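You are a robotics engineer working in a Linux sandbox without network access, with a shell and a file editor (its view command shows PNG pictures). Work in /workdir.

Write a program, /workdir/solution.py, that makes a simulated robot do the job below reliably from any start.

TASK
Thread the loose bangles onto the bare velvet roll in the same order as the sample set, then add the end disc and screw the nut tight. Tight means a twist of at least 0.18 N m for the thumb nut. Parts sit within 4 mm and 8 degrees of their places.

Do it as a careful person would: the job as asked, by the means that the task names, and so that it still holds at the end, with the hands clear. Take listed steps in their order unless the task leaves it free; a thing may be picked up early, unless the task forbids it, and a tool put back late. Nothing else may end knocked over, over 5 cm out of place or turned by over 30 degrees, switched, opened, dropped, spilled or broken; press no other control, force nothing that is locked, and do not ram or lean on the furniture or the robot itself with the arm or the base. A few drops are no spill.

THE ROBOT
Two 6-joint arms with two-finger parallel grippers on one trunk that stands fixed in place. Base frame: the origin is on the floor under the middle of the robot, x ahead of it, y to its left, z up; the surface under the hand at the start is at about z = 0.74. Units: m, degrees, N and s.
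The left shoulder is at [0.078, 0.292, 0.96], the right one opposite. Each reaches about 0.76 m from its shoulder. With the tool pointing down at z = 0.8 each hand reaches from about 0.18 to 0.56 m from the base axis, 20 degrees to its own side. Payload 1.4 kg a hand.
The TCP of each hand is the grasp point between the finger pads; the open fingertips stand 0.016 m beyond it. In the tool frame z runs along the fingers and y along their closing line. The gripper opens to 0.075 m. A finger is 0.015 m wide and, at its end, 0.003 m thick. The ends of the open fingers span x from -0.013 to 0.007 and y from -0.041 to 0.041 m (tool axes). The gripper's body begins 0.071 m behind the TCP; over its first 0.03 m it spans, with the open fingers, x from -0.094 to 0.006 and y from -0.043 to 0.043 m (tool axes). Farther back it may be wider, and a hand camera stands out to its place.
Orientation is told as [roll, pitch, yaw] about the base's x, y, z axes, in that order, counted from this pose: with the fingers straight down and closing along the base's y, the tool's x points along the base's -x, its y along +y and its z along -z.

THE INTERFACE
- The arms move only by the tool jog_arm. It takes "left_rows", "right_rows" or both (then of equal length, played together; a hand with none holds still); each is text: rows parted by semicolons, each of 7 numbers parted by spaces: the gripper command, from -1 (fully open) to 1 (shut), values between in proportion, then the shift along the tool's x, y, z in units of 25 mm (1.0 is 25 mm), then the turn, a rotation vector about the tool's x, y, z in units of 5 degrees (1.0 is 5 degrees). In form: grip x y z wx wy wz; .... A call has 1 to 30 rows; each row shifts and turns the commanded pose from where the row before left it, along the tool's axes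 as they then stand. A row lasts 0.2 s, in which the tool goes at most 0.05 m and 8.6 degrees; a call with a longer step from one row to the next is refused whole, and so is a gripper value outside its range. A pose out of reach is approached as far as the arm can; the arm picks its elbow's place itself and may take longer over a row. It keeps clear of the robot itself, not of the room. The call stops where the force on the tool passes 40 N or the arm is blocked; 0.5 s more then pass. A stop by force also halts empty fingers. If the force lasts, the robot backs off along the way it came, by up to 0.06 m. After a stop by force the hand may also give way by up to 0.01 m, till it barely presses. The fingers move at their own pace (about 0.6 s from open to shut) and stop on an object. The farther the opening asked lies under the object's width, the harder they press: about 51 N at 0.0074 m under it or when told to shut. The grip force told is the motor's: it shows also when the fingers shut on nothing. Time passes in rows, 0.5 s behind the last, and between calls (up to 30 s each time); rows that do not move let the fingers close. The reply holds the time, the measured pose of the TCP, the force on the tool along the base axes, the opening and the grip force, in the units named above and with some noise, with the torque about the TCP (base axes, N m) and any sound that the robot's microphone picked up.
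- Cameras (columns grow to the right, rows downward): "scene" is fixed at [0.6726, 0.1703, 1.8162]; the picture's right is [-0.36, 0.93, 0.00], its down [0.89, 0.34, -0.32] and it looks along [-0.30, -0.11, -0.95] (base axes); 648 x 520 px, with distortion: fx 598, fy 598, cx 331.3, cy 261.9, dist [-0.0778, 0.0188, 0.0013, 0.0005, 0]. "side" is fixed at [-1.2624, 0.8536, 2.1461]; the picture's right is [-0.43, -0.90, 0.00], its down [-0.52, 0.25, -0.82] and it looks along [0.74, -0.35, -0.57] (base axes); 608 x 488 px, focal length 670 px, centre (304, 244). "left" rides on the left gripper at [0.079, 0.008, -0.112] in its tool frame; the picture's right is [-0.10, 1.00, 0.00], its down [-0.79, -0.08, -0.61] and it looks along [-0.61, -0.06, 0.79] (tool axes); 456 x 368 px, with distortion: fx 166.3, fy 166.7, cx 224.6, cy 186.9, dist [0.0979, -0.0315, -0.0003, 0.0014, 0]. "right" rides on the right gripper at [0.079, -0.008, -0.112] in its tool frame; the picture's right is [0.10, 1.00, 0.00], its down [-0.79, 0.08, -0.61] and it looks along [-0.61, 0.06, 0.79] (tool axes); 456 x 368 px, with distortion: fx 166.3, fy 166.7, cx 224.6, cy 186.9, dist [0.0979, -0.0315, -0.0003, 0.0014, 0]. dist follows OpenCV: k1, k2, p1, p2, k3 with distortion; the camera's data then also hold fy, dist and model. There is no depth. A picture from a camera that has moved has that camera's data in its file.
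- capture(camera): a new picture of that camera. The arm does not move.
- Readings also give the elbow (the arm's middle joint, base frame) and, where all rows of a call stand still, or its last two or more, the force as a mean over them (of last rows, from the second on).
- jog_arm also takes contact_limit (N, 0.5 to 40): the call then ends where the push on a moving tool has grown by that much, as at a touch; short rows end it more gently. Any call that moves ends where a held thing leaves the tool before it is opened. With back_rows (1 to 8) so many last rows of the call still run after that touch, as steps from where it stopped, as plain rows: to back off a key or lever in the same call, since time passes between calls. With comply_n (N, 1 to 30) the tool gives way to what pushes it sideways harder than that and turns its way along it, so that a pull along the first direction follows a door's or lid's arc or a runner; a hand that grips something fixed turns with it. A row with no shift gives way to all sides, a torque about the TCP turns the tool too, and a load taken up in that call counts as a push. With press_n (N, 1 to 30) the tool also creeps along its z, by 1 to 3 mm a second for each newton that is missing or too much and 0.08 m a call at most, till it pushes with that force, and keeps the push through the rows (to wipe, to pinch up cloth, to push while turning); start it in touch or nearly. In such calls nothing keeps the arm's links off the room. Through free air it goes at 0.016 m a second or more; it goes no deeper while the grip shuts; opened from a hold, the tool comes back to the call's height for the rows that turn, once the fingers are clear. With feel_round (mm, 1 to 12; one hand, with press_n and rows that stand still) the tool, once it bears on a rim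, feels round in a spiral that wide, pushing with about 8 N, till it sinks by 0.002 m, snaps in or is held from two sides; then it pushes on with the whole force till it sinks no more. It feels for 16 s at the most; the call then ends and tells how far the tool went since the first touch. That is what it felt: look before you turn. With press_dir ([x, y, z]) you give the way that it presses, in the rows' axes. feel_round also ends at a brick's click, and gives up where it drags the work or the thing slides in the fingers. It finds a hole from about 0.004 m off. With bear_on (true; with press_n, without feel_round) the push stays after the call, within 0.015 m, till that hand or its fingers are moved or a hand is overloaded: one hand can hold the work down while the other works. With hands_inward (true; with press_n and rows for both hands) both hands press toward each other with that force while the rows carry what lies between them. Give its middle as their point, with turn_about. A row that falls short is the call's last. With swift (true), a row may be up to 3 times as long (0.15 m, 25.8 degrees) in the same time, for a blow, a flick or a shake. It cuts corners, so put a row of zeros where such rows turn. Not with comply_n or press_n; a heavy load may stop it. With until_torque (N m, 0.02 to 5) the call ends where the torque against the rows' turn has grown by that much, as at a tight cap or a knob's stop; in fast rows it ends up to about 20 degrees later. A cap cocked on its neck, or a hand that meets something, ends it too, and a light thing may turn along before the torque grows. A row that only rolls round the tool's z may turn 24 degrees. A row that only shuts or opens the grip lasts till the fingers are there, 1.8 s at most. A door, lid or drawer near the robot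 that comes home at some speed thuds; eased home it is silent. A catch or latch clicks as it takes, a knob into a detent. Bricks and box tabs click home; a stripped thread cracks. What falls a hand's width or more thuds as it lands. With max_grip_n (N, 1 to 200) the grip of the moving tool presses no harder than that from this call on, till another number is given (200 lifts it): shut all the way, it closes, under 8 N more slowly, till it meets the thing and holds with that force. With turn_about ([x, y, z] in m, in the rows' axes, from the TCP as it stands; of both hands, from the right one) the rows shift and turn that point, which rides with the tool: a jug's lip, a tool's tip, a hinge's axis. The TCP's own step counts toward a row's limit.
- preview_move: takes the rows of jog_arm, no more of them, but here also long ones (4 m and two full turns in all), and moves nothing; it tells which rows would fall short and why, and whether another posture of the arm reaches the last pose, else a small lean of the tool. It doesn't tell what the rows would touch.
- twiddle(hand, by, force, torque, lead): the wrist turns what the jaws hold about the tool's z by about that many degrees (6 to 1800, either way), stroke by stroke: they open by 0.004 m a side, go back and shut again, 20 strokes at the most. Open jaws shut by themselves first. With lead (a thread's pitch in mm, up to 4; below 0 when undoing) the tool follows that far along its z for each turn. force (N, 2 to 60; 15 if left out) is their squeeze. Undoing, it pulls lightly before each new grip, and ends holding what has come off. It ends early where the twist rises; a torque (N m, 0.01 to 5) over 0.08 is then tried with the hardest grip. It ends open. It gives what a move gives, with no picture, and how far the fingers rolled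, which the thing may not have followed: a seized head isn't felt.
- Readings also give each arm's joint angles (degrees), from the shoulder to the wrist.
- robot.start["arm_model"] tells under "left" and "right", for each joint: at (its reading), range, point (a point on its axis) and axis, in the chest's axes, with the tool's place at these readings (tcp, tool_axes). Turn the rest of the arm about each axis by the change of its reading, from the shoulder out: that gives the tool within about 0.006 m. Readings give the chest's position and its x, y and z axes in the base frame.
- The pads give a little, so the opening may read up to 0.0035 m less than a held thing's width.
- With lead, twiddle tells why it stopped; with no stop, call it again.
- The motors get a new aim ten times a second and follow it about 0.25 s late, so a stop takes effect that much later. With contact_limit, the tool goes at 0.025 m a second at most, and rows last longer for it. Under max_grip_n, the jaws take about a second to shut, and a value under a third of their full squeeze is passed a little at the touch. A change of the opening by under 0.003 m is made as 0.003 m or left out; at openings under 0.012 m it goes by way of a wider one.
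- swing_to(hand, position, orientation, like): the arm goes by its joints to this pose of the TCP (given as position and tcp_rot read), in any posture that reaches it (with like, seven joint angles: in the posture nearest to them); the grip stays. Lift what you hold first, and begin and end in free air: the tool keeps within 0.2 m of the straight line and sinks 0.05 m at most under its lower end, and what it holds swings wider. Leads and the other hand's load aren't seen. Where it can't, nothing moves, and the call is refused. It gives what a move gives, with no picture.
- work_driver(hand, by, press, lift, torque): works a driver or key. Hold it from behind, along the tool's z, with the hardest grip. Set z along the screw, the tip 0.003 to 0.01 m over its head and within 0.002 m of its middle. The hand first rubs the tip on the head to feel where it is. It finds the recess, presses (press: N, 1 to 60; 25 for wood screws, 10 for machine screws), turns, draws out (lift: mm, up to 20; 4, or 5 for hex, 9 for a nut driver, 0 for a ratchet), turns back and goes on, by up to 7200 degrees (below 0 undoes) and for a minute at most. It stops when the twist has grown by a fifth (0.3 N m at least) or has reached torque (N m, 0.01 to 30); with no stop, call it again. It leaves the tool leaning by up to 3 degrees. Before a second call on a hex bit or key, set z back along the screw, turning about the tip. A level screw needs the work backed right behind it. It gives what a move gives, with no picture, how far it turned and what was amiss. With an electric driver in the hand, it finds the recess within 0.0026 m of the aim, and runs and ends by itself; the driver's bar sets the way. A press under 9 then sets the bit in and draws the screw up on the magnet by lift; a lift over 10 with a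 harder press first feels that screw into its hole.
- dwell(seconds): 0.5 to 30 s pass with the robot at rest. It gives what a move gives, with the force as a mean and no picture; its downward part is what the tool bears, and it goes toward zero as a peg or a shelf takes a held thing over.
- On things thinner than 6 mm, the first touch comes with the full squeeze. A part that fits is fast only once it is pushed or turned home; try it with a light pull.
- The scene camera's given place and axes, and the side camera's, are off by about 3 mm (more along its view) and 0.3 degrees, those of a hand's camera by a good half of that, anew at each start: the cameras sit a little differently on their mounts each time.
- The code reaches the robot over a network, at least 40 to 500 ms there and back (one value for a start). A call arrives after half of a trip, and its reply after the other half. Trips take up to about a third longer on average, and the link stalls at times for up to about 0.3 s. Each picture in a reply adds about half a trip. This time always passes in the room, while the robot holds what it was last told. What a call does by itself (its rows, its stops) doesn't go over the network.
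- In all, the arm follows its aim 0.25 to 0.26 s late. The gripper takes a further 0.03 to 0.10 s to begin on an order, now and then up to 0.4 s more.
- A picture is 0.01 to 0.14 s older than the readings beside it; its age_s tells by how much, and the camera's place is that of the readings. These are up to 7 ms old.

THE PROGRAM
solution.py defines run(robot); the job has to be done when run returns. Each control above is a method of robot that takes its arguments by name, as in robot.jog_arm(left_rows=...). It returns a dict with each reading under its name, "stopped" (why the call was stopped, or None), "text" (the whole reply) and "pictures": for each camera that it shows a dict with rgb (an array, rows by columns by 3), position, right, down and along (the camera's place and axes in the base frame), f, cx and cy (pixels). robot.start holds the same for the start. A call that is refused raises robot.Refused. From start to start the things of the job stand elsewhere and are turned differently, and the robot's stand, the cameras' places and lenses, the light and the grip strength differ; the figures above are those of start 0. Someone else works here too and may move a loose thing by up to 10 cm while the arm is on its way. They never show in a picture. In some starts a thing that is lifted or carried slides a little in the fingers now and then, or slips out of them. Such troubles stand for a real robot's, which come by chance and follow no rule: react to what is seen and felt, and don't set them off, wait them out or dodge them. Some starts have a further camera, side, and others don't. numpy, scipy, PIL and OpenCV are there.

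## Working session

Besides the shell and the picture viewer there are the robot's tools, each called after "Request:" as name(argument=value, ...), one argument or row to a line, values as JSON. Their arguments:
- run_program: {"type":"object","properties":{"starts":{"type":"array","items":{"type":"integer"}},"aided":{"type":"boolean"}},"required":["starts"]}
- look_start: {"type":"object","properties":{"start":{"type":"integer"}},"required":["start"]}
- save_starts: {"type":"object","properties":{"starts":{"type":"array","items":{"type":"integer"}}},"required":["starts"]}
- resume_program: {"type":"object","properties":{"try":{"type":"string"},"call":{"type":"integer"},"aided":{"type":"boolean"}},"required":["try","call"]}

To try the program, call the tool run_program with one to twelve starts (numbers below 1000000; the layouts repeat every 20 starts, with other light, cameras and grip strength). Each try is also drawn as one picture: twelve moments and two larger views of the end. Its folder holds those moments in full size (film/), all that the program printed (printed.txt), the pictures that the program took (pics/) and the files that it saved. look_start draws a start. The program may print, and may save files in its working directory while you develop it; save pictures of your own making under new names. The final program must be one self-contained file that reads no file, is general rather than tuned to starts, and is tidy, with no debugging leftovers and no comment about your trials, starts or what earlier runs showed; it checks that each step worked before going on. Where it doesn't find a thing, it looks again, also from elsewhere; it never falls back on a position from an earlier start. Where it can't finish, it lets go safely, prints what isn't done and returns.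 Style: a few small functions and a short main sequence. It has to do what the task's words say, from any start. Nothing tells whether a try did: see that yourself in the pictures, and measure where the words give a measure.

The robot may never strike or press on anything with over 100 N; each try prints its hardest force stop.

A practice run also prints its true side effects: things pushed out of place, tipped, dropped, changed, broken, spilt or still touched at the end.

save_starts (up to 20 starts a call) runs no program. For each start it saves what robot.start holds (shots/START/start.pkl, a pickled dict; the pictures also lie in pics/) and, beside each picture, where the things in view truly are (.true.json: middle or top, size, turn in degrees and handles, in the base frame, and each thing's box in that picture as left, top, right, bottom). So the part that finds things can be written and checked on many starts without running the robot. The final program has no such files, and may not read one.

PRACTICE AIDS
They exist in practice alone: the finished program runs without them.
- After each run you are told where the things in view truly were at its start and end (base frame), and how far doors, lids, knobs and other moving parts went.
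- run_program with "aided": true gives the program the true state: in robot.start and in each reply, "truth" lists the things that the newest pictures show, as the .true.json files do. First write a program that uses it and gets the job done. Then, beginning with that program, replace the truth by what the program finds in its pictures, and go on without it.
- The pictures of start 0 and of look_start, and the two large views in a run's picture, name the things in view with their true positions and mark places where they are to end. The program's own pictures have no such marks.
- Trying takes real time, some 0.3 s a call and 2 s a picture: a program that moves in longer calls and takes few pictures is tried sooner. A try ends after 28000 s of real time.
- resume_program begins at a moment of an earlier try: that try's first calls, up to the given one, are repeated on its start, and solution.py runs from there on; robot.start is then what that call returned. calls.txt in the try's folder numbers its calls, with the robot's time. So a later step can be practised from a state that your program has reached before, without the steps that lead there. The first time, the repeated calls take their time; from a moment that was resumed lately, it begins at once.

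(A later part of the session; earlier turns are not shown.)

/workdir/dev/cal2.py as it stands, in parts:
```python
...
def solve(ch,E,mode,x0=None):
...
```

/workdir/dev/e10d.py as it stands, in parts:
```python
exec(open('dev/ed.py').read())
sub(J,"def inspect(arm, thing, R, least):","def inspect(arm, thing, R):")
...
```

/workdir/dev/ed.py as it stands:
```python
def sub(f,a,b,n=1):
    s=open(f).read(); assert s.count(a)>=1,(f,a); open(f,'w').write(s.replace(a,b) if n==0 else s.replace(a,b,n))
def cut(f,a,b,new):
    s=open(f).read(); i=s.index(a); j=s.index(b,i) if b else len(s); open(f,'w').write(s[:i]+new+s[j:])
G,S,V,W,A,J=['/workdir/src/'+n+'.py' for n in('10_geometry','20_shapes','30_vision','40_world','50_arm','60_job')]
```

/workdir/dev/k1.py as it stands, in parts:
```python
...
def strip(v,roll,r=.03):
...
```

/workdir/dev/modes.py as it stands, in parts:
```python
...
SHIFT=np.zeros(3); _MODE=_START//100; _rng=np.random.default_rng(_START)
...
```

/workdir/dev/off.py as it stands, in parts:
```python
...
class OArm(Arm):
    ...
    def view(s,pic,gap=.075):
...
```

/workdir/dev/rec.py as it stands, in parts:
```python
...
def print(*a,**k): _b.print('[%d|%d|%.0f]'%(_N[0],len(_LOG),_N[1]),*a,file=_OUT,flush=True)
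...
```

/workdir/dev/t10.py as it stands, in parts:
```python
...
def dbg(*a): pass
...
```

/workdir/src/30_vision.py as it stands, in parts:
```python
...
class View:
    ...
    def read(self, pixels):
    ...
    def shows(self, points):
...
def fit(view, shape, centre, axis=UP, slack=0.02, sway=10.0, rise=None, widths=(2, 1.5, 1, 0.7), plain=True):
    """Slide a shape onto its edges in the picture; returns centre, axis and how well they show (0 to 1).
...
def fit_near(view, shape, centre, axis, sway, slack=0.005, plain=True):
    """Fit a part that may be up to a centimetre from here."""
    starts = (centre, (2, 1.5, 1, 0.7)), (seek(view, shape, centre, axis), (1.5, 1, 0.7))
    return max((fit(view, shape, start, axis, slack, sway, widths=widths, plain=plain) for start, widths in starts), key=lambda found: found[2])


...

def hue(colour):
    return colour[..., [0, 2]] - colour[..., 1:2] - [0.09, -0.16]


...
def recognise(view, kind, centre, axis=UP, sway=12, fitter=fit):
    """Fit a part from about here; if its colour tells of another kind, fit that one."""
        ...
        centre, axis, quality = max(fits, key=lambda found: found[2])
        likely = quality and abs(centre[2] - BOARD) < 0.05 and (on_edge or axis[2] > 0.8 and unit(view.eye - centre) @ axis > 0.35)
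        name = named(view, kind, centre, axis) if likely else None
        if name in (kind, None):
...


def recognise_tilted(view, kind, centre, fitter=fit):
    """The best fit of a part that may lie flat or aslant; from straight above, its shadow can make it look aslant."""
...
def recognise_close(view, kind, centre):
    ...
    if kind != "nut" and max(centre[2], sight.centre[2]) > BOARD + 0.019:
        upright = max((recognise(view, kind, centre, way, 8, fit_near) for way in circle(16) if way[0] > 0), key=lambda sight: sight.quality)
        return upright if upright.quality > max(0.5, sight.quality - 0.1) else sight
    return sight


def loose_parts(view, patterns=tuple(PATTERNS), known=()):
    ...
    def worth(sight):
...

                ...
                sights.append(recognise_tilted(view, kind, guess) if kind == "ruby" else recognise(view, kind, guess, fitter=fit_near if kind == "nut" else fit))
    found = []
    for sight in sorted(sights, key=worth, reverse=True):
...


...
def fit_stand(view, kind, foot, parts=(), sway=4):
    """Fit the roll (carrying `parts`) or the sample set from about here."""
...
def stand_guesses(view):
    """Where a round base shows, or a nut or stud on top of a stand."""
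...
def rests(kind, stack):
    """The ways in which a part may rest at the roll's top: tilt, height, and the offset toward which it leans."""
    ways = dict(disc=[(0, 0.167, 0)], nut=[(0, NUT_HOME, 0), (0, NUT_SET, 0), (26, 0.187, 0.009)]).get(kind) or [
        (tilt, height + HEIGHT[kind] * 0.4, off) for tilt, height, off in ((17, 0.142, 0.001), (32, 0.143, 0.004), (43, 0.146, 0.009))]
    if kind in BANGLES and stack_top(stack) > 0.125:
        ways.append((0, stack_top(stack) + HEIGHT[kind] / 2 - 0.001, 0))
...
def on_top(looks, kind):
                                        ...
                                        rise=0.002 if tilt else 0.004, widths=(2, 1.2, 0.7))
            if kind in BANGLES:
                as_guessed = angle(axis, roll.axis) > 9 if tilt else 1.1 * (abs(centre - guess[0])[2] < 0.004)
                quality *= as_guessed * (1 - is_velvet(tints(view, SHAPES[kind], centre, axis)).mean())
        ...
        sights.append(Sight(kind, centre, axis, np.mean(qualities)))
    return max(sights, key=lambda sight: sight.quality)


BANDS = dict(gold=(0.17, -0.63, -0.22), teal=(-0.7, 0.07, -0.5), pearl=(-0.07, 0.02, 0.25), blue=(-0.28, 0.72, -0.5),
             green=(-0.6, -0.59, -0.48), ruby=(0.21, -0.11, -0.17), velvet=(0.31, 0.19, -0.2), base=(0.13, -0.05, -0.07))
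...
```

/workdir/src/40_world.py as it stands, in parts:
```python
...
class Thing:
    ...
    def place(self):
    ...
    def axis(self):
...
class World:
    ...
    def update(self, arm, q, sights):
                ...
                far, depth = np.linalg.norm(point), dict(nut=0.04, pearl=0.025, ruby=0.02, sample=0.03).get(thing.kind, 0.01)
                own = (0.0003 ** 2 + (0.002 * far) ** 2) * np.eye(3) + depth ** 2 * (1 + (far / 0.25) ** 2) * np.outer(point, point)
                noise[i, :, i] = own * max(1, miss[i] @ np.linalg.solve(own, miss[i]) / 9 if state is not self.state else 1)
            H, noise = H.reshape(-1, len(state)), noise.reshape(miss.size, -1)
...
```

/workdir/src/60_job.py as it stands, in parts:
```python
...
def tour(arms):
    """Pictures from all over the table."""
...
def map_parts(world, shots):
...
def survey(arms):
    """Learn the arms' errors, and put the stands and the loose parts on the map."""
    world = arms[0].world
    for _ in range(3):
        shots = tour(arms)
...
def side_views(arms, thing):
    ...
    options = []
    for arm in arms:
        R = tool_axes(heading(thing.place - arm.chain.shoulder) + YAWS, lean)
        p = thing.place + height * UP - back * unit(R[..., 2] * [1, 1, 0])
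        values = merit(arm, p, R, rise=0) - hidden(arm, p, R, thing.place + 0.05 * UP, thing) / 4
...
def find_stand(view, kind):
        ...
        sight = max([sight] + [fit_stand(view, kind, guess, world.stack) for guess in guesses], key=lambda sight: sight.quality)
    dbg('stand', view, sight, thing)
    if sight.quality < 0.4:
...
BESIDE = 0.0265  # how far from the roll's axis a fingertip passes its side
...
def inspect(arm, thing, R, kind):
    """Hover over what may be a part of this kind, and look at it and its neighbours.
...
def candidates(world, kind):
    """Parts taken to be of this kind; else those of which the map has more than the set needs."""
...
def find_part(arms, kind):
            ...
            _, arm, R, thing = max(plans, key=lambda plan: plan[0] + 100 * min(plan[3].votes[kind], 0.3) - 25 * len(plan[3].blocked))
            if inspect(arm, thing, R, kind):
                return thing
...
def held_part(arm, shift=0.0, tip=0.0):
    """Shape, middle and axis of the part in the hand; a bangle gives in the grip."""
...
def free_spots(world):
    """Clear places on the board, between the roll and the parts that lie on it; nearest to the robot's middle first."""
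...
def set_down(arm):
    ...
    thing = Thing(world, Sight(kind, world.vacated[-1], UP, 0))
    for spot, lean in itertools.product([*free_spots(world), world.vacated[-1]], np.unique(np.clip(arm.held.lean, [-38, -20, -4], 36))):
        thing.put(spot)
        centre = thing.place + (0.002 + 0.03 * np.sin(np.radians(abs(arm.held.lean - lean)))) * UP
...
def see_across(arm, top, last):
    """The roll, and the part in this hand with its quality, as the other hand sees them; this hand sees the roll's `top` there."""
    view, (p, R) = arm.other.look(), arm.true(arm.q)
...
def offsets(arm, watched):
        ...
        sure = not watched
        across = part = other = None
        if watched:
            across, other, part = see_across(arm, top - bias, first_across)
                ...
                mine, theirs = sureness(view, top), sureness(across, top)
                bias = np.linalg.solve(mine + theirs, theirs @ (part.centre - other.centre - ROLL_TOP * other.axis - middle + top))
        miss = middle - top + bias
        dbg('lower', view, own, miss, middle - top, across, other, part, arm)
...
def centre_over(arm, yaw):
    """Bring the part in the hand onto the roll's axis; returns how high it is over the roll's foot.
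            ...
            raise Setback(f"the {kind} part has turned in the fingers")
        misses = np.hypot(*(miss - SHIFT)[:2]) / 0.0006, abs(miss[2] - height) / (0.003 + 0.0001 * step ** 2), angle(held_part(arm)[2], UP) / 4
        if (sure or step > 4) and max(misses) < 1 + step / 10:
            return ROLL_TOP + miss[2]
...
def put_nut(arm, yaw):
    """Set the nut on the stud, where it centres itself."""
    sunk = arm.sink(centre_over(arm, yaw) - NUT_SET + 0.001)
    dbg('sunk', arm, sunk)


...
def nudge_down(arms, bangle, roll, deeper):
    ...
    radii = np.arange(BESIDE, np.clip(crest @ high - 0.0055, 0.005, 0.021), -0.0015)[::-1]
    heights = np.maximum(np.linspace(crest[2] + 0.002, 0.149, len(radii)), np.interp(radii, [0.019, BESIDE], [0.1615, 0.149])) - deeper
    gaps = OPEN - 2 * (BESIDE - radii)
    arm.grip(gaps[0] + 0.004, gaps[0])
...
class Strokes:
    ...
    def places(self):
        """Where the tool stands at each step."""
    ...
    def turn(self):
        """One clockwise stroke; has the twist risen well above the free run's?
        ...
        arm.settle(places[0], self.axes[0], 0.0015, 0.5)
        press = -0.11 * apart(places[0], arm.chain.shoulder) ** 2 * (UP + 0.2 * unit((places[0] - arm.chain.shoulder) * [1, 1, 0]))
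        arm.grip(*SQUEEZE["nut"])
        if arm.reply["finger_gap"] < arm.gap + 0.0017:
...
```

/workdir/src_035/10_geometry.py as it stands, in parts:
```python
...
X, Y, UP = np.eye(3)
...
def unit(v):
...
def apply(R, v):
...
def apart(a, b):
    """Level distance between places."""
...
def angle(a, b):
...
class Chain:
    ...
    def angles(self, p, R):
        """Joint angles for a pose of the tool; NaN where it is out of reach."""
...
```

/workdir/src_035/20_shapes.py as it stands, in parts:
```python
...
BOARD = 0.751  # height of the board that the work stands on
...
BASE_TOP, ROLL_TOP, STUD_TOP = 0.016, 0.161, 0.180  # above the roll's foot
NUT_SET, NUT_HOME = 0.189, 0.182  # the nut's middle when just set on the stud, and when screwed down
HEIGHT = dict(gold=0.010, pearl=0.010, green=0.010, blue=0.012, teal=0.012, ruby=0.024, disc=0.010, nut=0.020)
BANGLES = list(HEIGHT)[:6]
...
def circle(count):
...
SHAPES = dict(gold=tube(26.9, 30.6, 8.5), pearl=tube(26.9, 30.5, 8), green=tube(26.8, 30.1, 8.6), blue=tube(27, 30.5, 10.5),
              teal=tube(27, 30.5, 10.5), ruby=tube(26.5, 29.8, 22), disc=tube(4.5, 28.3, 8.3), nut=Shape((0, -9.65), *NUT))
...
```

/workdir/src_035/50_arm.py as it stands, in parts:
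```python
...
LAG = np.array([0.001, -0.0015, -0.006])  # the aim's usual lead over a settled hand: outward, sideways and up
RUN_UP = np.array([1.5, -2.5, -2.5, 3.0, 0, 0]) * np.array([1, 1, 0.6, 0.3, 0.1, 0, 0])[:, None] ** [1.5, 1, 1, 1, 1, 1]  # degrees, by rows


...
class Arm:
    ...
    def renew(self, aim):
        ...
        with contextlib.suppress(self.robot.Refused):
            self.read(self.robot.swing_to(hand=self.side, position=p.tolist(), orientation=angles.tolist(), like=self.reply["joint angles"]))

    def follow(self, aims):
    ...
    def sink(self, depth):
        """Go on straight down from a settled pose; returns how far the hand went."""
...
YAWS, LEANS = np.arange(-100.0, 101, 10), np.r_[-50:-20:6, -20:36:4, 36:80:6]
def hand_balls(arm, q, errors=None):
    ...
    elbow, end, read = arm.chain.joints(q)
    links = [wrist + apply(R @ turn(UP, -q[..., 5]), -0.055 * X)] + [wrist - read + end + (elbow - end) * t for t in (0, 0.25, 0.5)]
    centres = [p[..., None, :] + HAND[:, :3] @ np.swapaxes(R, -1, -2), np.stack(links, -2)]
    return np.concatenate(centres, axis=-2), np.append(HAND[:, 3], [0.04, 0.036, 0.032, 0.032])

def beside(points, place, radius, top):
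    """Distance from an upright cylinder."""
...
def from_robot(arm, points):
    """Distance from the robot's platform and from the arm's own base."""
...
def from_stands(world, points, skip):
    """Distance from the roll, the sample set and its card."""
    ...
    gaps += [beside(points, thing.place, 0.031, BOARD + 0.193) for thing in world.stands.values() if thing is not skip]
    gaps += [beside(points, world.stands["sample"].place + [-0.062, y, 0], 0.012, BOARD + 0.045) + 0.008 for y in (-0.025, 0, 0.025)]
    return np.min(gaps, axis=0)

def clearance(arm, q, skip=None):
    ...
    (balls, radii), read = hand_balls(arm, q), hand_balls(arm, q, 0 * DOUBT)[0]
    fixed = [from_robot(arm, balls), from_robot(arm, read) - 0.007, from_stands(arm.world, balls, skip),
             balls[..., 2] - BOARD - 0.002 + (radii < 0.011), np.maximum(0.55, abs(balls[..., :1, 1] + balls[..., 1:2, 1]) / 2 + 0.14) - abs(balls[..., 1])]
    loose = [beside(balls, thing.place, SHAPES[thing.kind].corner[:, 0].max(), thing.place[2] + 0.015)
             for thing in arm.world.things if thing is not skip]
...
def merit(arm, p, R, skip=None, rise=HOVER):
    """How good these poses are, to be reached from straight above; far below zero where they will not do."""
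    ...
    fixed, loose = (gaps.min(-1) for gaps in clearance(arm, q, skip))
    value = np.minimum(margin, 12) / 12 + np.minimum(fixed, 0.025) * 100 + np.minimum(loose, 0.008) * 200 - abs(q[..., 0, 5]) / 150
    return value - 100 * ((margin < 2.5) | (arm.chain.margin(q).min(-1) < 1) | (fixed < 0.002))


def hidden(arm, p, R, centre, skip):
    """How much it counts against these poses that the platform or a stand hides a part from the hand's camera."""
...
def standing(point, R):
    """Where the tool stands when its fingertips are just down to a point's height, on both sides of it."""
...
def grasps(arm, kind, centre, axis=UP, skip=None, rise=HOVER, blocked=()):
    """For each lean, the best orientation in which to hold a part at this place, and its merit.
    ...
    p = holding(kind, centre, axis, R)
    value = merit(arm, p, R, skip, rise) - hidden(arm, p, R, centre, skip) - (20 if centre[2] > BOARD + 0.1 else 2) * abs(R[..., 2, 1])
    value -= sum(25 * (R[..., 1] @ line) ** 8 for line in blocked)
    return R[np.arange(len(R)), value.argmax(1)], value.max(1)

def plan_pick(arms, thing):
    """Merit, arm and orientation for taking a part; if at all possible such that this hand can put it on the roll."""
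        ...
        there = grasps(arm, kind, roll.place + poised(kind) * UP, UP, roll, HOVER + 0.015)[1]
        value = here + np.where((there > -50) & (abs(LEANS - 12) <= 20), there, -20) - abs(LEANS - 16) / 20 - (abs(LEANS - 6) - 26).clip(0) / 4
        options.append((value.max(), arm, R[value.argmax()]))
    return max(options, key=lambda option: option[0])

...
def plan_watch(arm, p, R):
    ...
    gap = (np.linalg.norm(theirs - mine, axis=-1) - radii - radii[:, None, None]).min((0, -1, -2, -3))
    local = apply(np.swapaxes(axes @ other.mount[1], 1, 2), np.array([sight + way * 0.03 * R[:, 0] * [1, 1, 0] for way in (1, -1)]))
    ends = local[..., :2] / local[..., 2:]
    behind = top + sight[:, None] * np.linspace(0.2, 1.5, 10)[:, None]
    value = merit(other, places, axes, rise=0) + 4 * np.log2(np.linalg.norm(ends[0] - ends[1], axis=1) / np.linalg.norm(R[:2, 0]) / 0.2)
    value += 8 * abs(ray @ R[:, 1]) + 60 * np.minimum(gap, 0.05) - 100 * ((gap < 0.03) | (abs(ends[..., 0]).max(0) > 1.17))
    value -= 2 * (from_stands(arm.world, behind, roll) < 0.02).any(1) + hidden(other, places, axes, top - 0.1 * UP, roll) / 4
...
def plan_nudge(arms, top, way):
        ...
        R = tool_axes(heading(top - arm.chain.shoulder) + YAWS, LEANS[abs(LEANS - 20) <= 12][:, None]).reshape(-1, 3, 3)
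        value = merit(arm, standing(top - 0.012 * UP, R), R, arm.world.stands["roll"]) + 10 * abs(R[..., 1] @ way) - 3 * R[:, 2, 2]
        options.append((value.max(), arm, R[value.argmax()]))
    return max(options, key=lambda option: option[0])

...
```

```bash
cd /workdir && cat dev/t10.py; cat dev/rec.py; ls runs | tail -30 | tr '\n' ' '; ls runs/035_start829 ; ls runs/035_start829/pics | head -5; head -c 1500 runs/035_start829/calls.txt
```

```text
"""survey check on logged tours: t10.py RUN..."""
from off import *
exec(open('/workdir/src/60_job.py').read())
def dbg(*a): pass
for run in sys.argv[1:]:
    D,W,A=setup(run); t0=time.time()
    shots=[(dict(e['pic'],gap=.075),A[e['side']]) for e in D['log'][:16]]
    calibrate(W,shots); map_stands(W,shots); map_parts(W,shots)
    T=truths({str(t['centre']):t for e in D['log'][:16] for t in e['truth']}.values()); U=[]
    for k,c,t in T:
        if not any(k==k2 and apart(c,c2)<.01 for k2,c2,_ in U): U.append((k,c,t))
    s=''; things=list(W.things)+list(W.stands.values())
    off=np.median([min(things,key=lambda t:apart(t.place,c)).place-c for k,c,_ in U],axis=0)
    for k,c,_ in U:
        t=min(things,key=lambda t:apart(t.place,c+off))
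        if apart(t.place,c+off)>.03: s+=' MISSING %s(%.2f,%.2f)'%(k,*c[:2])
        else:
            things.remove(t) if len(things)>1 else None
            if t.kind!=k: s+=' %s as %s'%(k,t.kind)
            elif k in('pearl','ruby'): s+=' %s:%.2f/%.2f'%(k[0],t.votes[k],sum(t.votes.values())-t.votes[k])
    print(run,len(U),len(W.things),(off*1000).round(),s,'extra',[(t.kind,t.place[:2].round(2)) for t in things[1:]],'%.0fs'%(time.time()-t0),flush=True)


# ======== DEV ONLY: recording wrapper ========
import pickle as _pickle, builtins as _b, traceback as _tb, time as _time
np.set_printoptions(precision=4,suppress=True,linewidth=220)
_LIMIT=globals().get('_LIMIT',(3600,5400)); _W0=_time.time()
_OUT=open('out.txt','w'); _LOG=[]; _N=[0,0.]
def print(*a,**k): _b.print('[%d|%d|%.0f]'%(_N[0],len(_LOG),_N[1]),*a,file=_OUT,flush=True)
class _Rec:
    def __init__(s,robot): s._r=robot; s.start=robot.start; s.Refused=robot.Refused; s.last=dict(robot.start); s.truth=robot.start.get('truth')
    def __getattr__(s,name):
        f=getattr(s._r,name)
        def call(**k):
            try: return call2(**k)
            except s.Refused as e: print('REFUSED',name,str(e)[:200]); raise
        def call2(**k):
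            r=f(**k); _N[0]+=1
            if name=='swing_to':
                h=k['hand']; d=np.subtract(r[h+'_position'],s.last[h+'_position'])*1000; w=np.subtract(r[h+'_tcp_rot'],s.last[h+'_tcp_rot'])
                if abs(d).max()>3 or abs(w).max()>2 or _N[0]<20: print('RENEW',h,d.round(0),w.round(1),'%.1f s'%(r['time_s']-_N[1]),r['stopped'])
            if r.get('stopped') and 'left the tool' in r['stopped']: print('LEFT',list(k)[0],r['stopped'][:200])
            if r.get('truth') is not None: s.truth=r['truth']
            if name=='capture':
                _LOG.append(dict(call=_N[0],side=k['camera'],pic=r['pictures'][k['camera']],truth=r.get('truth'),read={a:b for a,b in s.last.items() if a.startswith(('left','right'))},note={}))
            else: s.last=r; _N[1]=r.get('time_s',0)
            if r.get('stopped') and 'left the tool' not in r['stopped']:
                h='left' if 'left hand' in r['stopped'] else 'right'
                print('STOPPED',r['stopped'][:100],r[h+'_position'],r[h+'_tcp_rot'],r[h+'_force'],[f.name for f in _tb.extract_stack()[-7:-1]])
            for l in r.get('text','').split('\n') if name!='capture' else []:
                if l and not l.startswith(('time_s','left_','right_','chest ','stopped','truth','left joints allow','right joints allow','stops so far','head pan')): print('TEXT',l[:250])
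            if _N[1]>_LIMIT[0] or _time.time()-_W0>_LIMIT[1]: raise RuntimeError('dev limit')
            return r
        return call
_run=run
def run(robot):
    global _AIDED; _AIDED=robot.start.get('truth') is not None
    rec=_Rec(robot); t0=_time.process_time(); w0=_time.time()
    try: _run(rec)
    except Exception: print(_tb.format_exc())
    finally:
        print('cpu %.0f wall %.0f'%(_time.process_time()-t0,_time.time()-w0)); _pickle.dump(dict(log=_LOG,start=robot.start,extra=globals().get('_EXTRA')),open('log.pkl','wb'))
033_start814 033_start815 033_start816 033_start817 033_start818 033_start819 033_start821 033_start824 033_start825 033_start826 034_start400 034_start404 034_start405 034_start406 034_start408 034_start411 034_start419 034_start421 035_start400 035_start401 035_start406 035_start411 035_start822 035_start823 035_start827 035_start829 035_start830 035_start831 035_start837 035_start857 calls.txt
film
film.png
log.pkl
out.txt
pics
printed.txt
solution.py
000_left.json
000_left.png
000_right.json
000_right.png
000_scene.json
1 6.6 s jog_arm
2 9.4 s jog_arm
3 15.9 s jog_arm
4 19.1 s jog_arm
5 22.5 s jog_arm
6 23.3 s swing_to
7 23.4 s capture
8 28.4 s jog_arm
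9 29.2 s swing_to
10 29.2 s capture
11 33.6 s jog_arm
12 34.4 s swing_to
13 34.5 s capture
14 37.7 s jog_arm
15 38.5 s swing_to
16 38.6 s capture
17 43.8 s jog_arm
18 44.6 s swing_to
19 44.6 s capture
20 47.9 s jog_arm
21 48.6 s swing_to
22 48.7 s capture
23 54.3 s jog_arm
24 55.1 s swing_to
25 55.2 s capture
26 59.8 s jog_arm
27 60.6 s swing_to
28 60.7 s capture
29 67.3 s jog_arm
30 71.1 s jog_arm
31 74.7 s jog_arm
32 75.4 s swing_to
33 75.5 s capture
34 80.7 s jog_arm
35 81.5 s swing_to
36 81.6 s capture
37 86.0 s jog_arm
38 86.8 s swing_to
39 86.8 s capture
40 89.9 s jog_arm
41 90.7 s swing_to
42 90.7 s capture
43 96.0 s jog_arm
44 96.7 s swing_to
45 96.8 s capture
46 100.1 s jog_arm
47 100.9 s swing_to
48 101.0 s capture
49 106.6 s jog_arm
50 107.4 s swing_to
51 107.5 s capture
52 112.1 s jog_arm
53 112.9 s swing_to
54 112.9 s capture
55 148.6 s jog_arm
56 149.3 s swing_to
57 152.4 s jog_arm
58 152.5 s capture
59 157.4 s jog_arm
60 158.2 s swing_to
61 161.3 s jog_arm
62 161.3 s capture
63 170.5 s jog_arm
64 174.1 s jog_arm
65 174.9 s swing_to
66 178.7 s jog_arm
67 178.7 s capture
68 186.4 s jog_arm
69 188.3 s jog_arm
70 190.5 s jog_arm
71 190.6 s capture
72 192.9 s jog_arm
73 195.1 s jog_arm
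74 195.1 s capture
75 197.0 s jog_arm
76 198.8 s jog_arm
77 198.9 s capture
78 200.2 s jog_arm
79 201.1 s jog_arm
80 202.5 s jog_arm
81 203.1 s jog_ar
```

```bash
cd /workdir && (python3 dev/t10.py 035_start829 035_start822 033_start817 035_start837 > /tmp/t10.txt 2>&1 &) ; cat > dev/final.py <<'EOF'
"""Build the clean file from src: python3 dev/final.py [OUT]"""
import re,sys,glob,ast
s=''.join(open(f).read() for f in sorted(glob.glob('/workdir/src/*.py')))
s=''.join(l for l in s.splitlines(True) if not l.lstrip().startswith('dbg(') and not l.rstrip().endswith('# DEV'))
s=s.replace('(miss - SHIFT)','miss').replace(' + SHIFT','')
assert 'dbg' not in s and 'SHIFT' not in s
tree=ast.parse(s)
for f in ast.walk(tree):
    if isinstance(f,ast.FunctionDef):
        st={n.id for n in ast.walk(f) if isinstance(n,ast.Name) and isinstance(n.ctx,ast.Store)}|{a.arg for a in f.args.args}
        ld={n.id for n in ast.walk(f) if isinstance(n,ast.Name) and isinstance(n.ctx,ast.Load)}
        if st-ld-{'_'}: print('unused in',f.name,st-ld-{'_'})
ld={n.id for n in ast.walk(tree) if isinstance(n,ast.Name) and isinstance(n.ctx,ast.Load)}|{n.attr for n in ast.walk(tree) if isinstance(n,ast.Attribute) and isinstance(n.ctx,ast.Load)}
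for n in ast.walk(tree):
    if isinstance(n,(ast.FunctionDef,ast.ClassDef)) and n.name not in ld and not n.name.startswith('__'): print('never used',n.name)
    if isinstance(n,ast.Name) and isinstance(n.ctx,ast.Store) and n.id not in ld and n.id!='_': print('never read',n.id)
    if isinstance(n,ast.Attribute) and isinstance(n.ctx,ast.Store) and n.attr not in ld: print('never read .',n.attr)
for i,l in enumerate(s.splitlines(),1):
    if len(l)>130: print(i,len(l),l.strip()[:60])
open(sys.argv[1] if len(sys.argv)>1 else '/tmp/final.py','w').write(s); print(len(s.splitlines()),'lines')
EOF
python3 dev/final.py
```

```text
unused in put_nut {'sunk'}
356 144 return max((fit(view, shape, start, axis, slack, sway, width
439 131 likely = quality and abs(centre[2] - BOARD) < 0.05 and (on_e
459 141 upright = max((recognise(view, kind, centre, way, 8, fit_nea
472 138 if view.shows(guess + circle(8) * 0.02).mean() > 0.6 and all
473 161 sights.append(recognise_tilted(view, kind, guess) if kind ==
511 135 (tilt, height + HEIGHT[kind] * 0.4, off) for tilt, height, o
525 140 centre, axis, quality = fit(view, SHAPES[kind], *guess, slac
674 132 own = (0.0003 ** 2 + (0.002 * far) ** 2) * np.eye(3) + depth
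689 140 RUN_UP = np.array([1.5, -2.5, -2.5, 3.0, 0, 0]) * np.array([
773 141 self.read(self.robot.swing_to(hand=self.side, position=p.tol
859 132 links = [wrist + apply(R @ turn(UP, -q[..., 5]), -0.055 * X)
878 133 gaps += [beside(points, world.stands["sample"].place + [-0.0
890 156 balls[..., 2] - BOARD - 0.002 + (radii < 0.011), np.maximum(
901 131 value = np.minimum(margin, 12) / 12 + np.minimum(fixed, 0.02
932 135 value = merit(arm, p, R, skip, rise) - hidden(arm, p, R, cen
941 132 R, here = grasps(arm, kind, thing.place, thing.axis, roll if
943 143 value = here + np.where((there > -50) & (abs(LEANS - 12) <= 
977 132 local = apply(np.swapaxes(axes @ other.mount[1], 1, 2), np.a
980 136 value = merit(other, places, axes, rise=0) + 4 * np.log2(np.
991 131 value = merit(arm, standing(top - 0.012 * UP, R), R, arm.wor
1084 131 guesses = [guess for guess in stand_guesses(view) if apart(g
1166 133 _, arm, R, thing = max(plans, key=lambda plan: plan[0] + 100
1259 136 for spot, lean in itertools.product([*free_spots(world), wor
1290 131 """The roll, and the part in this hand with its quality, as 
1328 131 bias = np.linalg.solve(mine + theirs, theirs @ (part.centre 
1352 133 misses = np.hypot(*miss[:2]) / 0.0006, abs(miss[2] - height)
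1425 135 heights = np.maximum(np.linspace(crest[2] + 0.002, 0.149, le
1552 131 press = -0.11 * apart(places[0], arm.chain.shoulder) ** 2 * 
1631 lines
```

```bash
cd /workdir && cp -r src src_036pre && cat > /tmp/e2.py <<'EOF'
exec(open('dev/ed.py').read())
s=open(G).read()
open(G,'w').write('''"""Thread the loose bangles onto the bare roll in the sample set's order, add the end disc and screw the nut tight.

The hand cameras find each thing by fitting its outline, and the same pictures calibrate the arms. Each part is centred
over the roll by sight, let go, and seen to be on before the next is fetched. The nut is turned till its twist rises.
"""
'''+s)
sub(V,'''    return max((fit(view, shape, start, axis, slack, sway, widths=widths, plain=plain) for start, widths in starts), key=lambda found: found[2])''',
'''    fits = [fit(view, shape, start, axis, slack, sway, widths=widths, plain=plain) for start, widths in starts]
    return max(fits, key=lambda found: found[2])''')
sub(V,'''        likely = quality and abs(centre[2] - BOARD) < 0.05 and (on_edge or axis[2] > 0.8 and unit(view.eye - centre) @ axis > 0.35)
''','''        lying = axis[2] > 0.8 and unit(view.eye - centre) @ axis > 0.35
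        likely = quality and abs(centre[2] - BOARD) < 0.05 and (on_edge or lying)
''')
sub(V,'''        upright = max((recognise(view, kind, centre, way, 8, fit_near) for way in circle(16) if way[0] > 0), key=lambda sight: sight.quality)
''','''        upright = best_of(recognise(view, kind, centre, way, 8, fit_near) for way in circle(16) if way[0] > 0)
''')
sub(V,'''def hue(colour):''','''def best_of(sights):
    return max(sights, key=lambda sight: sight.quality)


def hue(colour):''')
sub(V,"    return max(sights, key=lambda sight: sight.quality)\n\n\nBANDS","    return best_of(sights)\n\n\nBANDS")
cut(V,'''            if view.shows(guess + circle(8) * 0.02)''','''    found = []''','''            new = all(apart(guess, sight.centre) > 0.04 or worth(sight) < 0.7 for sight in sights)
            if new and view.shows(guess + circle(8) * 0.02).mean() > 0.6:
                sights.append(recognise_tilted(view, kind, guess) if kind == "ruby"
                              else recognise(view, kind, guess, fitter=fit_near if kind == "nut" else fit))
''')
cut(V,'''    ways = dict(disc=[(0, 0.167, 0)]''','''    if kind in BANGLES and stack_top''','''    slants = (17, 0.142, 0.001), (32, 0.143, 0.004), (43, 0.146, 0.009)
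    ways = dict(disc=[(0, 0.167, 0)], nut=[(0, NUT_HOME, 0), (0, NUT_SET, 0), (26, 0.187, 0.009)]).get(kind) or [
        (tilt, height + HEIGHT[kind] * 0.4, off) for tilt, height, off in slants]
''')
cut(V,'''            centre, axis, quality = fit(view, SHAPES[kind], *guess''','''            if kind in BANGLES:
                as_guessed''','''            centre, axis, quality = fit(view, SHAPES[kind], *guess, slack=0.002 if tilt else 0.001, rise=0.002 if tilt else 0.004,
                                        sway=6 if tilt and kind != "nut" else 2, widths=(2, 1.2, 0.7))
''')
sub(W,'''                own = (0.0003 ** 2 + (0.002 * far) ** 2) * np.eye(3) + depth ** 2 * (1 + (far / 0.25) ** 2) * np.outer(point, point)
''','''                own = (0.0003 ** 2 + (0.002 * far) ** 2) * np.eye(3)
                own += depth ** 2 * (1 + (far / 0.25) ** 2) * np.outer(point, point)
''')
sub(A,'''RUN_UP = np.array([1.5, -2.5, -2.5, 3.0, 0, 0]) * np.array([1, 1, 0.6, 0.3, 0.1, 0, 0])[:, None] ** [1.5, 1, 1, 1, 1, 1]  # degrees, by rows
''','''# The joints' offsets from a pose while they run up to it; degrees, row by row.
RUN_UP = np.array([1.5, -2.5, -2.5, 3.0, 0, 0]) * np.array([1, 1, 0.6, 0.3, 0.1, 0, 0])[:, None] ** [1.5, 1, 1, 1, 1, 1]
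''')
sub(A,'''            self.read(self.robot.swing_to(hand=self.side, position=p.tolist(), orientation=angles.tolist(), like=self.reply["joint angles"]))''',
'''            self.read(self.robot.swing_to(hand=self.side, position=p.tolist(), orientation=angles.tolist(),
                                          like=self.reply["joint angles"]))''')
sub(A,'''    links = [wrist + apply(R @ turn(UP, -q[..., 5]), -0.055 * X)] + [wrist - read + end + (elbow - end) * t for t in (0, 0.25, 0.5)]
''','''    links = [wrist + apply(R @ turn(UP, -q[..., 5]), -0.055 * X)]
    links += [wrist - read + end + (elbow - end) * t for t in (0, 0.25, 0.5)]
''')
sub(A,'''    gaps += [beside(points, world.stands["sample"].place + [-0.062, y, 0], 0.012, BOARD + 0.045) + 0.008 for y in (-0.025, 0, 0.025)]
''','''    card = [world.stands["sample"].place + [-0.062, y, 0] for y in (-0.025, 0, 0.025)]
    gaps += [beside(points, place, 0.012, BOARD + 0.045) + 0.008 for place in card]
''')
sub(A,'''    fixed = [from_robot(arm, balls), from_robot(arm, read) - 0.007, from_stands(arm.world, balls, skip),
             balls[..., 2] - BOARD - 0.002 + (radii < 0.011), np.maximum(0.55, abs(balls[..., :1, 1] + balls[..., 1:2, 1]) / 2 + 0.14) - abs(balls[..., 1])]
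''','''    sides = np.maximum(0.55, abs(balls[..., :1, 1] + balls[..., 1:2, 1]) / 2 + 0.14)
    fixed = [from_robot(arm, balls), from_robot(arm, read) - 0.007, from_stands(arm.world, balls, skip),
             balls[..., 2] - BOARD - 0.002 + (radii < 0.011), sides - abs(balls[..., 1])]
''')
sub(A,'''    value = np.minimum(margin, 12) / 12 + np.minimum(fixed, 0.025) * 100 + np.minimum(loose, 0.008) * 200 - abs(q[..., 0, 5]) / 150
''','''    value = np.minimum(margin, 12) / 12 + np.minimum(fixed, 0.025) * 100 + np.minimum(loose, 0.008) * 200
    value -= abs(q[..., 0, 5]) / 150
''')
sub(A,'''    value = merit(arm, p, R, skip, rise) - hidden(arm, p, R, centre, skip) - (20 if centre[2] > BOARD + 0.1 else 2) * abs(R[..., 2, 1])
''','''    value = merit(arm, p, R, skip, rise) - hidden(arm, p, R, centre, skip)
    value -= (20 if centre[2] > BOARD + 0.1 else 2) * abs(R[..., 2, 1])
''')
sub(A,'''    for arm in arms:
        R, here = grasps(arm, kind, thing.place, thing.axis, roll if thing.place[2] > BOARD + 0.1 else thing, blocked=thing.blocked)
''','''    skip = roll if thing.place[2] > BOARD + 0.1 else thing
    for arm in arms:
        R, here = grasps(arm, kind, thing.place, thing.axis, skip, blocked=thing.blocked)
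''')
sub(A,'''        value = here + np.where((there > -50) & (abs(LEANS - 12) <= 20), there, -20) - abs(LEANS - 16) / 20 - (abs(LEANS - 6) - 26).clip(0) / 4
''','''        value = here + np.where((there > -50) & (abs(LEANS - 12) <= 20), there, -20)
        value -= abs(LEANS - 16) / 20 + (abs(LEANS - 6) - 26).clip(0) / 4
''')
sub(A,'''    local = apply(np.swapaxes(axes @ other.mount[1], 1, 2), np.array([sight + way * 0.03 * R[:, 0] * [1, 1, 0] for way in (1, -1)]))
''','''    rims = np.array([sight + way * 0.03 * R[:, 0] * [1, 1, 0] for way in (1, -1)])
    local = apply(np.swapaxes(axes @ other.mount[1], 1, 2), rims)
''')
sub(A,'''    value = merit(other, places, axes, rise=0) + 4 * np.log2(np.linalg.norm(ends[0] - ends[1], axis=1) / np.linalg.norm(R[:2, 0]) / 0.2)
''','''    size = np.linalg.norm(ends[0] - ends[1], axis=1) / np.linalg.norm(R[:2, 0])
    value = merit(other, places, axes, rise=0) + 4 * np.log2(size / 0.2)
''')
sub(A,'''        value = merit(arm, standing(top - 0.012 * UP, R), R, arm.world.stands["roll"]) + 10 * abs(R[..., 1] @ way) - 3 * R[:, 2, 2]
''','''        value = merit(arm, standing(top - 0.012 * UP, R), R, arm.world.stands["roll"])
        value += 10 * abs(R[..., 1] @ way) - 3 * R[:, 2, 2]
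''')
cut(J,'''        guesses = [guess for guess in stand_guesses(view) if''','''    dbg('stand',''','''        guesses = [guess for guess in stand_guesses(view) if apart(guess, thing.place) < 0.12]
        guesses = [guess for guess in guesses if apart(guess, other.place) > 0.08]
        sight = best_of([sight] + [fit_stand(view, kind, guess, world.stack) for guess in guesses])
''')
cut(J,'''    world = arms[0].world
    for search in (False, True):''','''            if inspect(arm, thing, R, kind):''','''    def promise(plan):
        return plan[0] + 100 * min(plan[3].votes[kind], 0.3) - 25 * len(plan[3].blocked)

    world = arms[0].world
    for search in (False, True):
        if search:
            map_parts(world, tour(arms))
        for _ in range(9):
            plans = [(*plan_pick(arms, thing), thing) for thing in candidates(world, kind)]
            plans = [plan for plan in plans if plan[0] > -50]
            if not plans:
                break
            _, arm, R, thing = max(plans, key=promise)
''')
sub(J,'''    for spot, lean in itertools.product([*free_spots(world), world.vacated[-1]], np.unique(np.clip(arm.held.lean, [-38, -20, -4], 36))):
''','''    leans = np.unique(np.clip(arm.held.lean, [-38, -20, -4], 36))
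    for spot, lean in itertools.product([*free_spots(world), world.vacated[-1]], leans):
''')
sub(J,'''"""The roll, and the part in this hand with its quality, as the other hand sees them; this hand sees the roll's `top` there."""''',
'''"""The roll and the part in this hand, as the other hand sees them; `top` is where this hand sees the roll's top."""''')
sub(J,'''                bias = np.linalg.solve(mine + theirs, theirs @ (part.centre - other.centre - ROLL_TOP * other.axis - middle + top))
''','''                differ = part.centre - other.centre - ROLL_TOP * other.axis - middle + top
                bias = np.linalg.solve(mine + theirs, theirs @ differ)
''')
sub(J,"        across = part = other = None\n","        across = part = other = None  # DEV\n")
sub(J,'''        misses = np.hypot(*(miss - SHIFT)[:2]) / 0.0006, abs(miss[2] - height) / (0.003 + 0.0001 * step ** 2), angle(held_part(arm)[2], UP) / 4
''','''        misses = (np.hypot(*(miss - SHIFT)[:2]) / 0.0006, abs(miss[2] - height) / (0.003 + 0.0001 * step ** 2),
                  angle(held_part(arm)[2], UP) / 4)
''')
sub(J,'''    heights = np.maximum(np.linspace(crest[2] + 0.002, 0.149, len(radii)), np.interp(radii, [0.019, BESIDE], [0.1615, 0.149])) - deeper
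''','''    bevel = np.interp(radii, [0.019, BESIDE], [0.1615, 0.149])
    heights = np.maximum(np.linspace(crest[2] + 0.002, 0.149, len(radii)), bevel) - deeper
''')
sub(J,'''        press = -0.11 * apart(places[0], arm.chain.shoulder) ** 2 * (UP + 0.2 * unit((places[0] - arm.chain.shoulder) * [1, 1, 0]))
''','''        outward = (places[0] - arm.chain.shoulder) * [1, 1, 0]
        press = -0.11 * (outward @ outward) * (UP + 0.2 * unit(outward))
''')
sub(J,'''    sunk = arm.sink(centre_over(arm, yaw) - NUT_SET + 0.001)
    dbg('sunk', arm, sunk)
''','''    arm.sink(centre_over(arm, yaw) - NUT_SET + 0.001)
    dbg('sunk', arm, 0)
''')
EOF
python3 /tmp/e2.py && python3 dev/final.py && cat /tmp/t10.txt && diff <(cat src_036pre/*.py) <(cat src/*.py) | grep -c '^[<>]'
```

```text
1666 lines
035_start829 15 14 [ 1. -3. -1.]  p:1.05/0.00 r:0.44/0.16 p:1.01/0.00 extra [] 63s
104
```

```bash
cd /workdir && cat >> dev/final.py <<'EOF'
import symtable,builtins
top=symtable.symtable(s,'f','exec'); known={x.get_name() for x in top.get_symbols() if x.is_assigned() or x.is_imported() or x.is_namespace()}|set(dir(builtins))
def walk(t):
    for x in t.get_symbols():
        if x.is_global() and x.is_referenced() and x.get_name() not in known: print('UNDEFINED',x.get_name(),'in',t.get_name())
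    for c in t.get_children(): walk(c)
walk(top)
EOF
python3 dev/final.py && diff <(cat src_036pre/*.py) <(cat src/*.py) | grep '^>' | cut -c1-140 | head -90; sleep 120; cat /tmp/t10.txt
```

```text
1666 lines
> """Thread the loose bangles onto the bare roll in the sample set's order, add the end disc and screw the nut tight.
> 
> The hand cameras find each thing by fitting its outline, and the same pictures calibrate the arms. Each part is centred
> over the roll by sight, let go, and seen to be on before the next is fetched. The nut is turned till its twist rises.
> """
>     fits = [fit(view, shape, start, axis, slack, sway, widths=widths, plain=plain) for start, widths in starts]
>     return max(fits, key=lambda found: found[2])
> def best_of(sights):
>     return max(sights, key=lambda sight: sight.quality)
> 
> 
>         lying = axis[2] > 0.8 and unit(view.eye - centre) @ axis > 0.35
>         likely = quality and abs(centre[2] - BOARD) < 0.05 and (on_edge or lying)
>         upright = best_of(recognise(view, kind, centre, way, 8, fit_near) for way in circle(16) if way[0] > 0)
>             new = all(apart(guess, sight.centre) > 0.04 or worth(sight) < 0.7 for sight in sights)
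>             if new and view.shows(guess + circle(8) * 0.02).mean() > 0.6:
>                 sights.append(recognise_tilted(view, kind, guess) if kind == "ruby"
>                               else recognise(view, kind, guess, fitter=fit_near if kind == "nut" else fit))
>     slants = (17, 0.142, 0.001), (32, 0.143, 0.004), (43, 0.146, 0.009)
>         (tilt, height + HEIGHT[kind] * 0.4, off) for tilt, height, off in slants]
>             centre, axis, quality = fit(view, SHAPES[kind], *guess, slack=0.002 if tilt else 0.001, rise=0.002 if tilt else 0.004,
>                                         sway=6 if tilt and kind != "nut" else 2, widths=(2, 1.2, 0.7))
>     return best_of(sights)
>                 own = (0.0003 ** 2 + (0.002 * far) ** 2) * np.eye(3)
>                 own += depth ** 2 * (1 + (far / 0.25) ** 2) * np.outer(point, point)
> # The joints' offsets from a pose while they run up to it; degrees, row by row.
> RUN_UP = np.array([1.5, -2.5, -2.5, 3.0, 0, 0]) * np.array([1, 1, 0.6, 0.3, 0.1, 0, 0])[:, None] ** [1.5, 1, 1, 1, 1, 1]
>             self.read(self.robot.swing_to(hand=self.side, position=p.tolist(), orientation=angles.tolist(),
>                                           like=self.reply["joint angles"]))
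>     links = [wrist + apply(R @ turn(UP, -q[..., 5]), -0.055 * X)]
>     links += [wrist - read + end + (elbow - end) * t for t in (0, 0.25, 0.5)]
>     card = [world.stands["sample"].place + [-0.062, y, 0] for y in (-0.025, 0, 0.025)]
>     gaps += [beside(points, place, 0.012, BOARD + 0.045) + 0.008 for place in card]
>     sides = np.maximum(0.55, abs(balls[..., :1, 1] + balls[..., 1:2, 1]) / 2 + 0.14)
>              balls[..., 2] - BOARD - 0.002 + (radii < 0.011), sides - abs(balls[..., 1])]
>     value = np.minimum(margin, 12) / 12 + np.minimum(fixed, 0.025) * 100 + np.minimum(loose, 0.008) * 200
>     value -= abs(q[..., 0, 5]) / 150
>     value = merit(arm, p, R, skip, rise) - hidden(arm, p, R, centre, skip)
>     value -= (20 if centre[2] > BOARD + 0.1 else 2) * abs(R[..., 2, 1])
>     skip = roll if thing.place[2] > BOARD + 0.1 else thing
>         R, here = grasps(arm, kind, thing.place, thing.axis, skip, blocked=thing.blocked)
>         value = here + np.where((there > -50) & (abs(LEANS - 12) <= 20), there, -20)
>         value -= abs(LEANS - 16) / 20 + (abs(LEANS - 6) - 26).clip(0) / 4
>     rims = np.array([sight + way * 0.03 * R[:, 0] * [1, 1, 0] for way in (1, -1)])
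>     local = apply(np.swapaxes(axes @ other.mount[1], 1, 2), rims)
>     size = np.linalg.norm(ends[0] - ends[1], axis=1) / np.linalg.norm(R[:2, 0])
>     value = merit(other, places, axes, rise=0) + 4 * np.log2(size / 0.2)
>         value = merit(arm, standing(top - 0.012 * UP, R), R, arm.world.stands["roll"])
>         value += 10 * abs(R[..., 1] @ way) - 3 * R[:, 2, 2]
>         guesses = [guess for guess in stand_guesses(view) if apart(guess, thing.place) < 0.12]
>         guesses = [guess for guess in guesses if apart(guess, other.place) > 0.08]
>         sight = best_of([sight] + [fit_stand(view, kind, guess, world.stack) for guess in guesses])
>     def promise(plan):
>         return plan[0] + 100 * min(plan[3].votes[kind], 0.3) - 25 * len(plan[3].blocked)
> 
>             _, arm, R, thing = max(plans, key=promise)
>     leans = np.unique(np.clip(arm.held.lean, [-38, -20, -4], 36))
>     for spot, lean in itertools.product([*free_spots(world), world.vacated[-1]], leans):
>     """The roll and the part in this hand, as the other hand sees them; `top` is where this hand sees the roll's top."""
>         across = part = other = None  # DEV
>                 differ = part.centre - other.centre - ROLL_TOP * other.axis - middle + top
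>                 bias = np.linalg.solve(mine + theirs, theirs @ differ)
>         misses = (np.hypot(*(miss - SHIFT)[:2]) / 0.0006, abs(miss[2] - height) / (0.003 + 0.0001 * step ** 2),
>                   angle(held_part(arm)[2], UP) / 4)
>     arm.sink(centre_over(arm, yaw) - NUT_SET + 0.001)
>     dbg('sunk', arm, 0)
>     bevel = np.interp(radii, [0.019, BESIDE], [0.1615, 0.149])
>     heights = np.maximum(np.linspace(crest[2] + 0.002, 0.149, len(radii)), bevel) - deeper
>         outward = (places[0] - arm.chain.shoulder) * [1, 1, 0]
>         press = -0.11 * (outward @ outward) * (UP + 0.2 * unit(outward))
035_start829 15 14 [ 1. -3. -1.]  p:1.05/0.00 r:0.44/0.16 p:1.01/0.00 extra [] 63s
035_start822 15 13 [-12.  -0.  -0.]  p:0.80/0.00 ruby as green p:1.36/0.00 extra [] 55s
033_start817 15 13 [ 2. -4. -0.]  p:0.80/0.00 r:0.62/0.00 p:0.39/0.00 extra [] 55s
```

```bash
cd /workdir && python3 dev/final.py /workdir/solution.py && python3 -m py_compile solution.py && cp -r src src_036 && cp solution.py dev/final_036.py; cat /tmp/t10.txt | tail -1
```

```text
1666 lines
033_start817 15 13 [ 2. -4. -0.]  p:0.80/0.00 r:0.62/0.00 p:0.39/0.00 extra [] 55s
```

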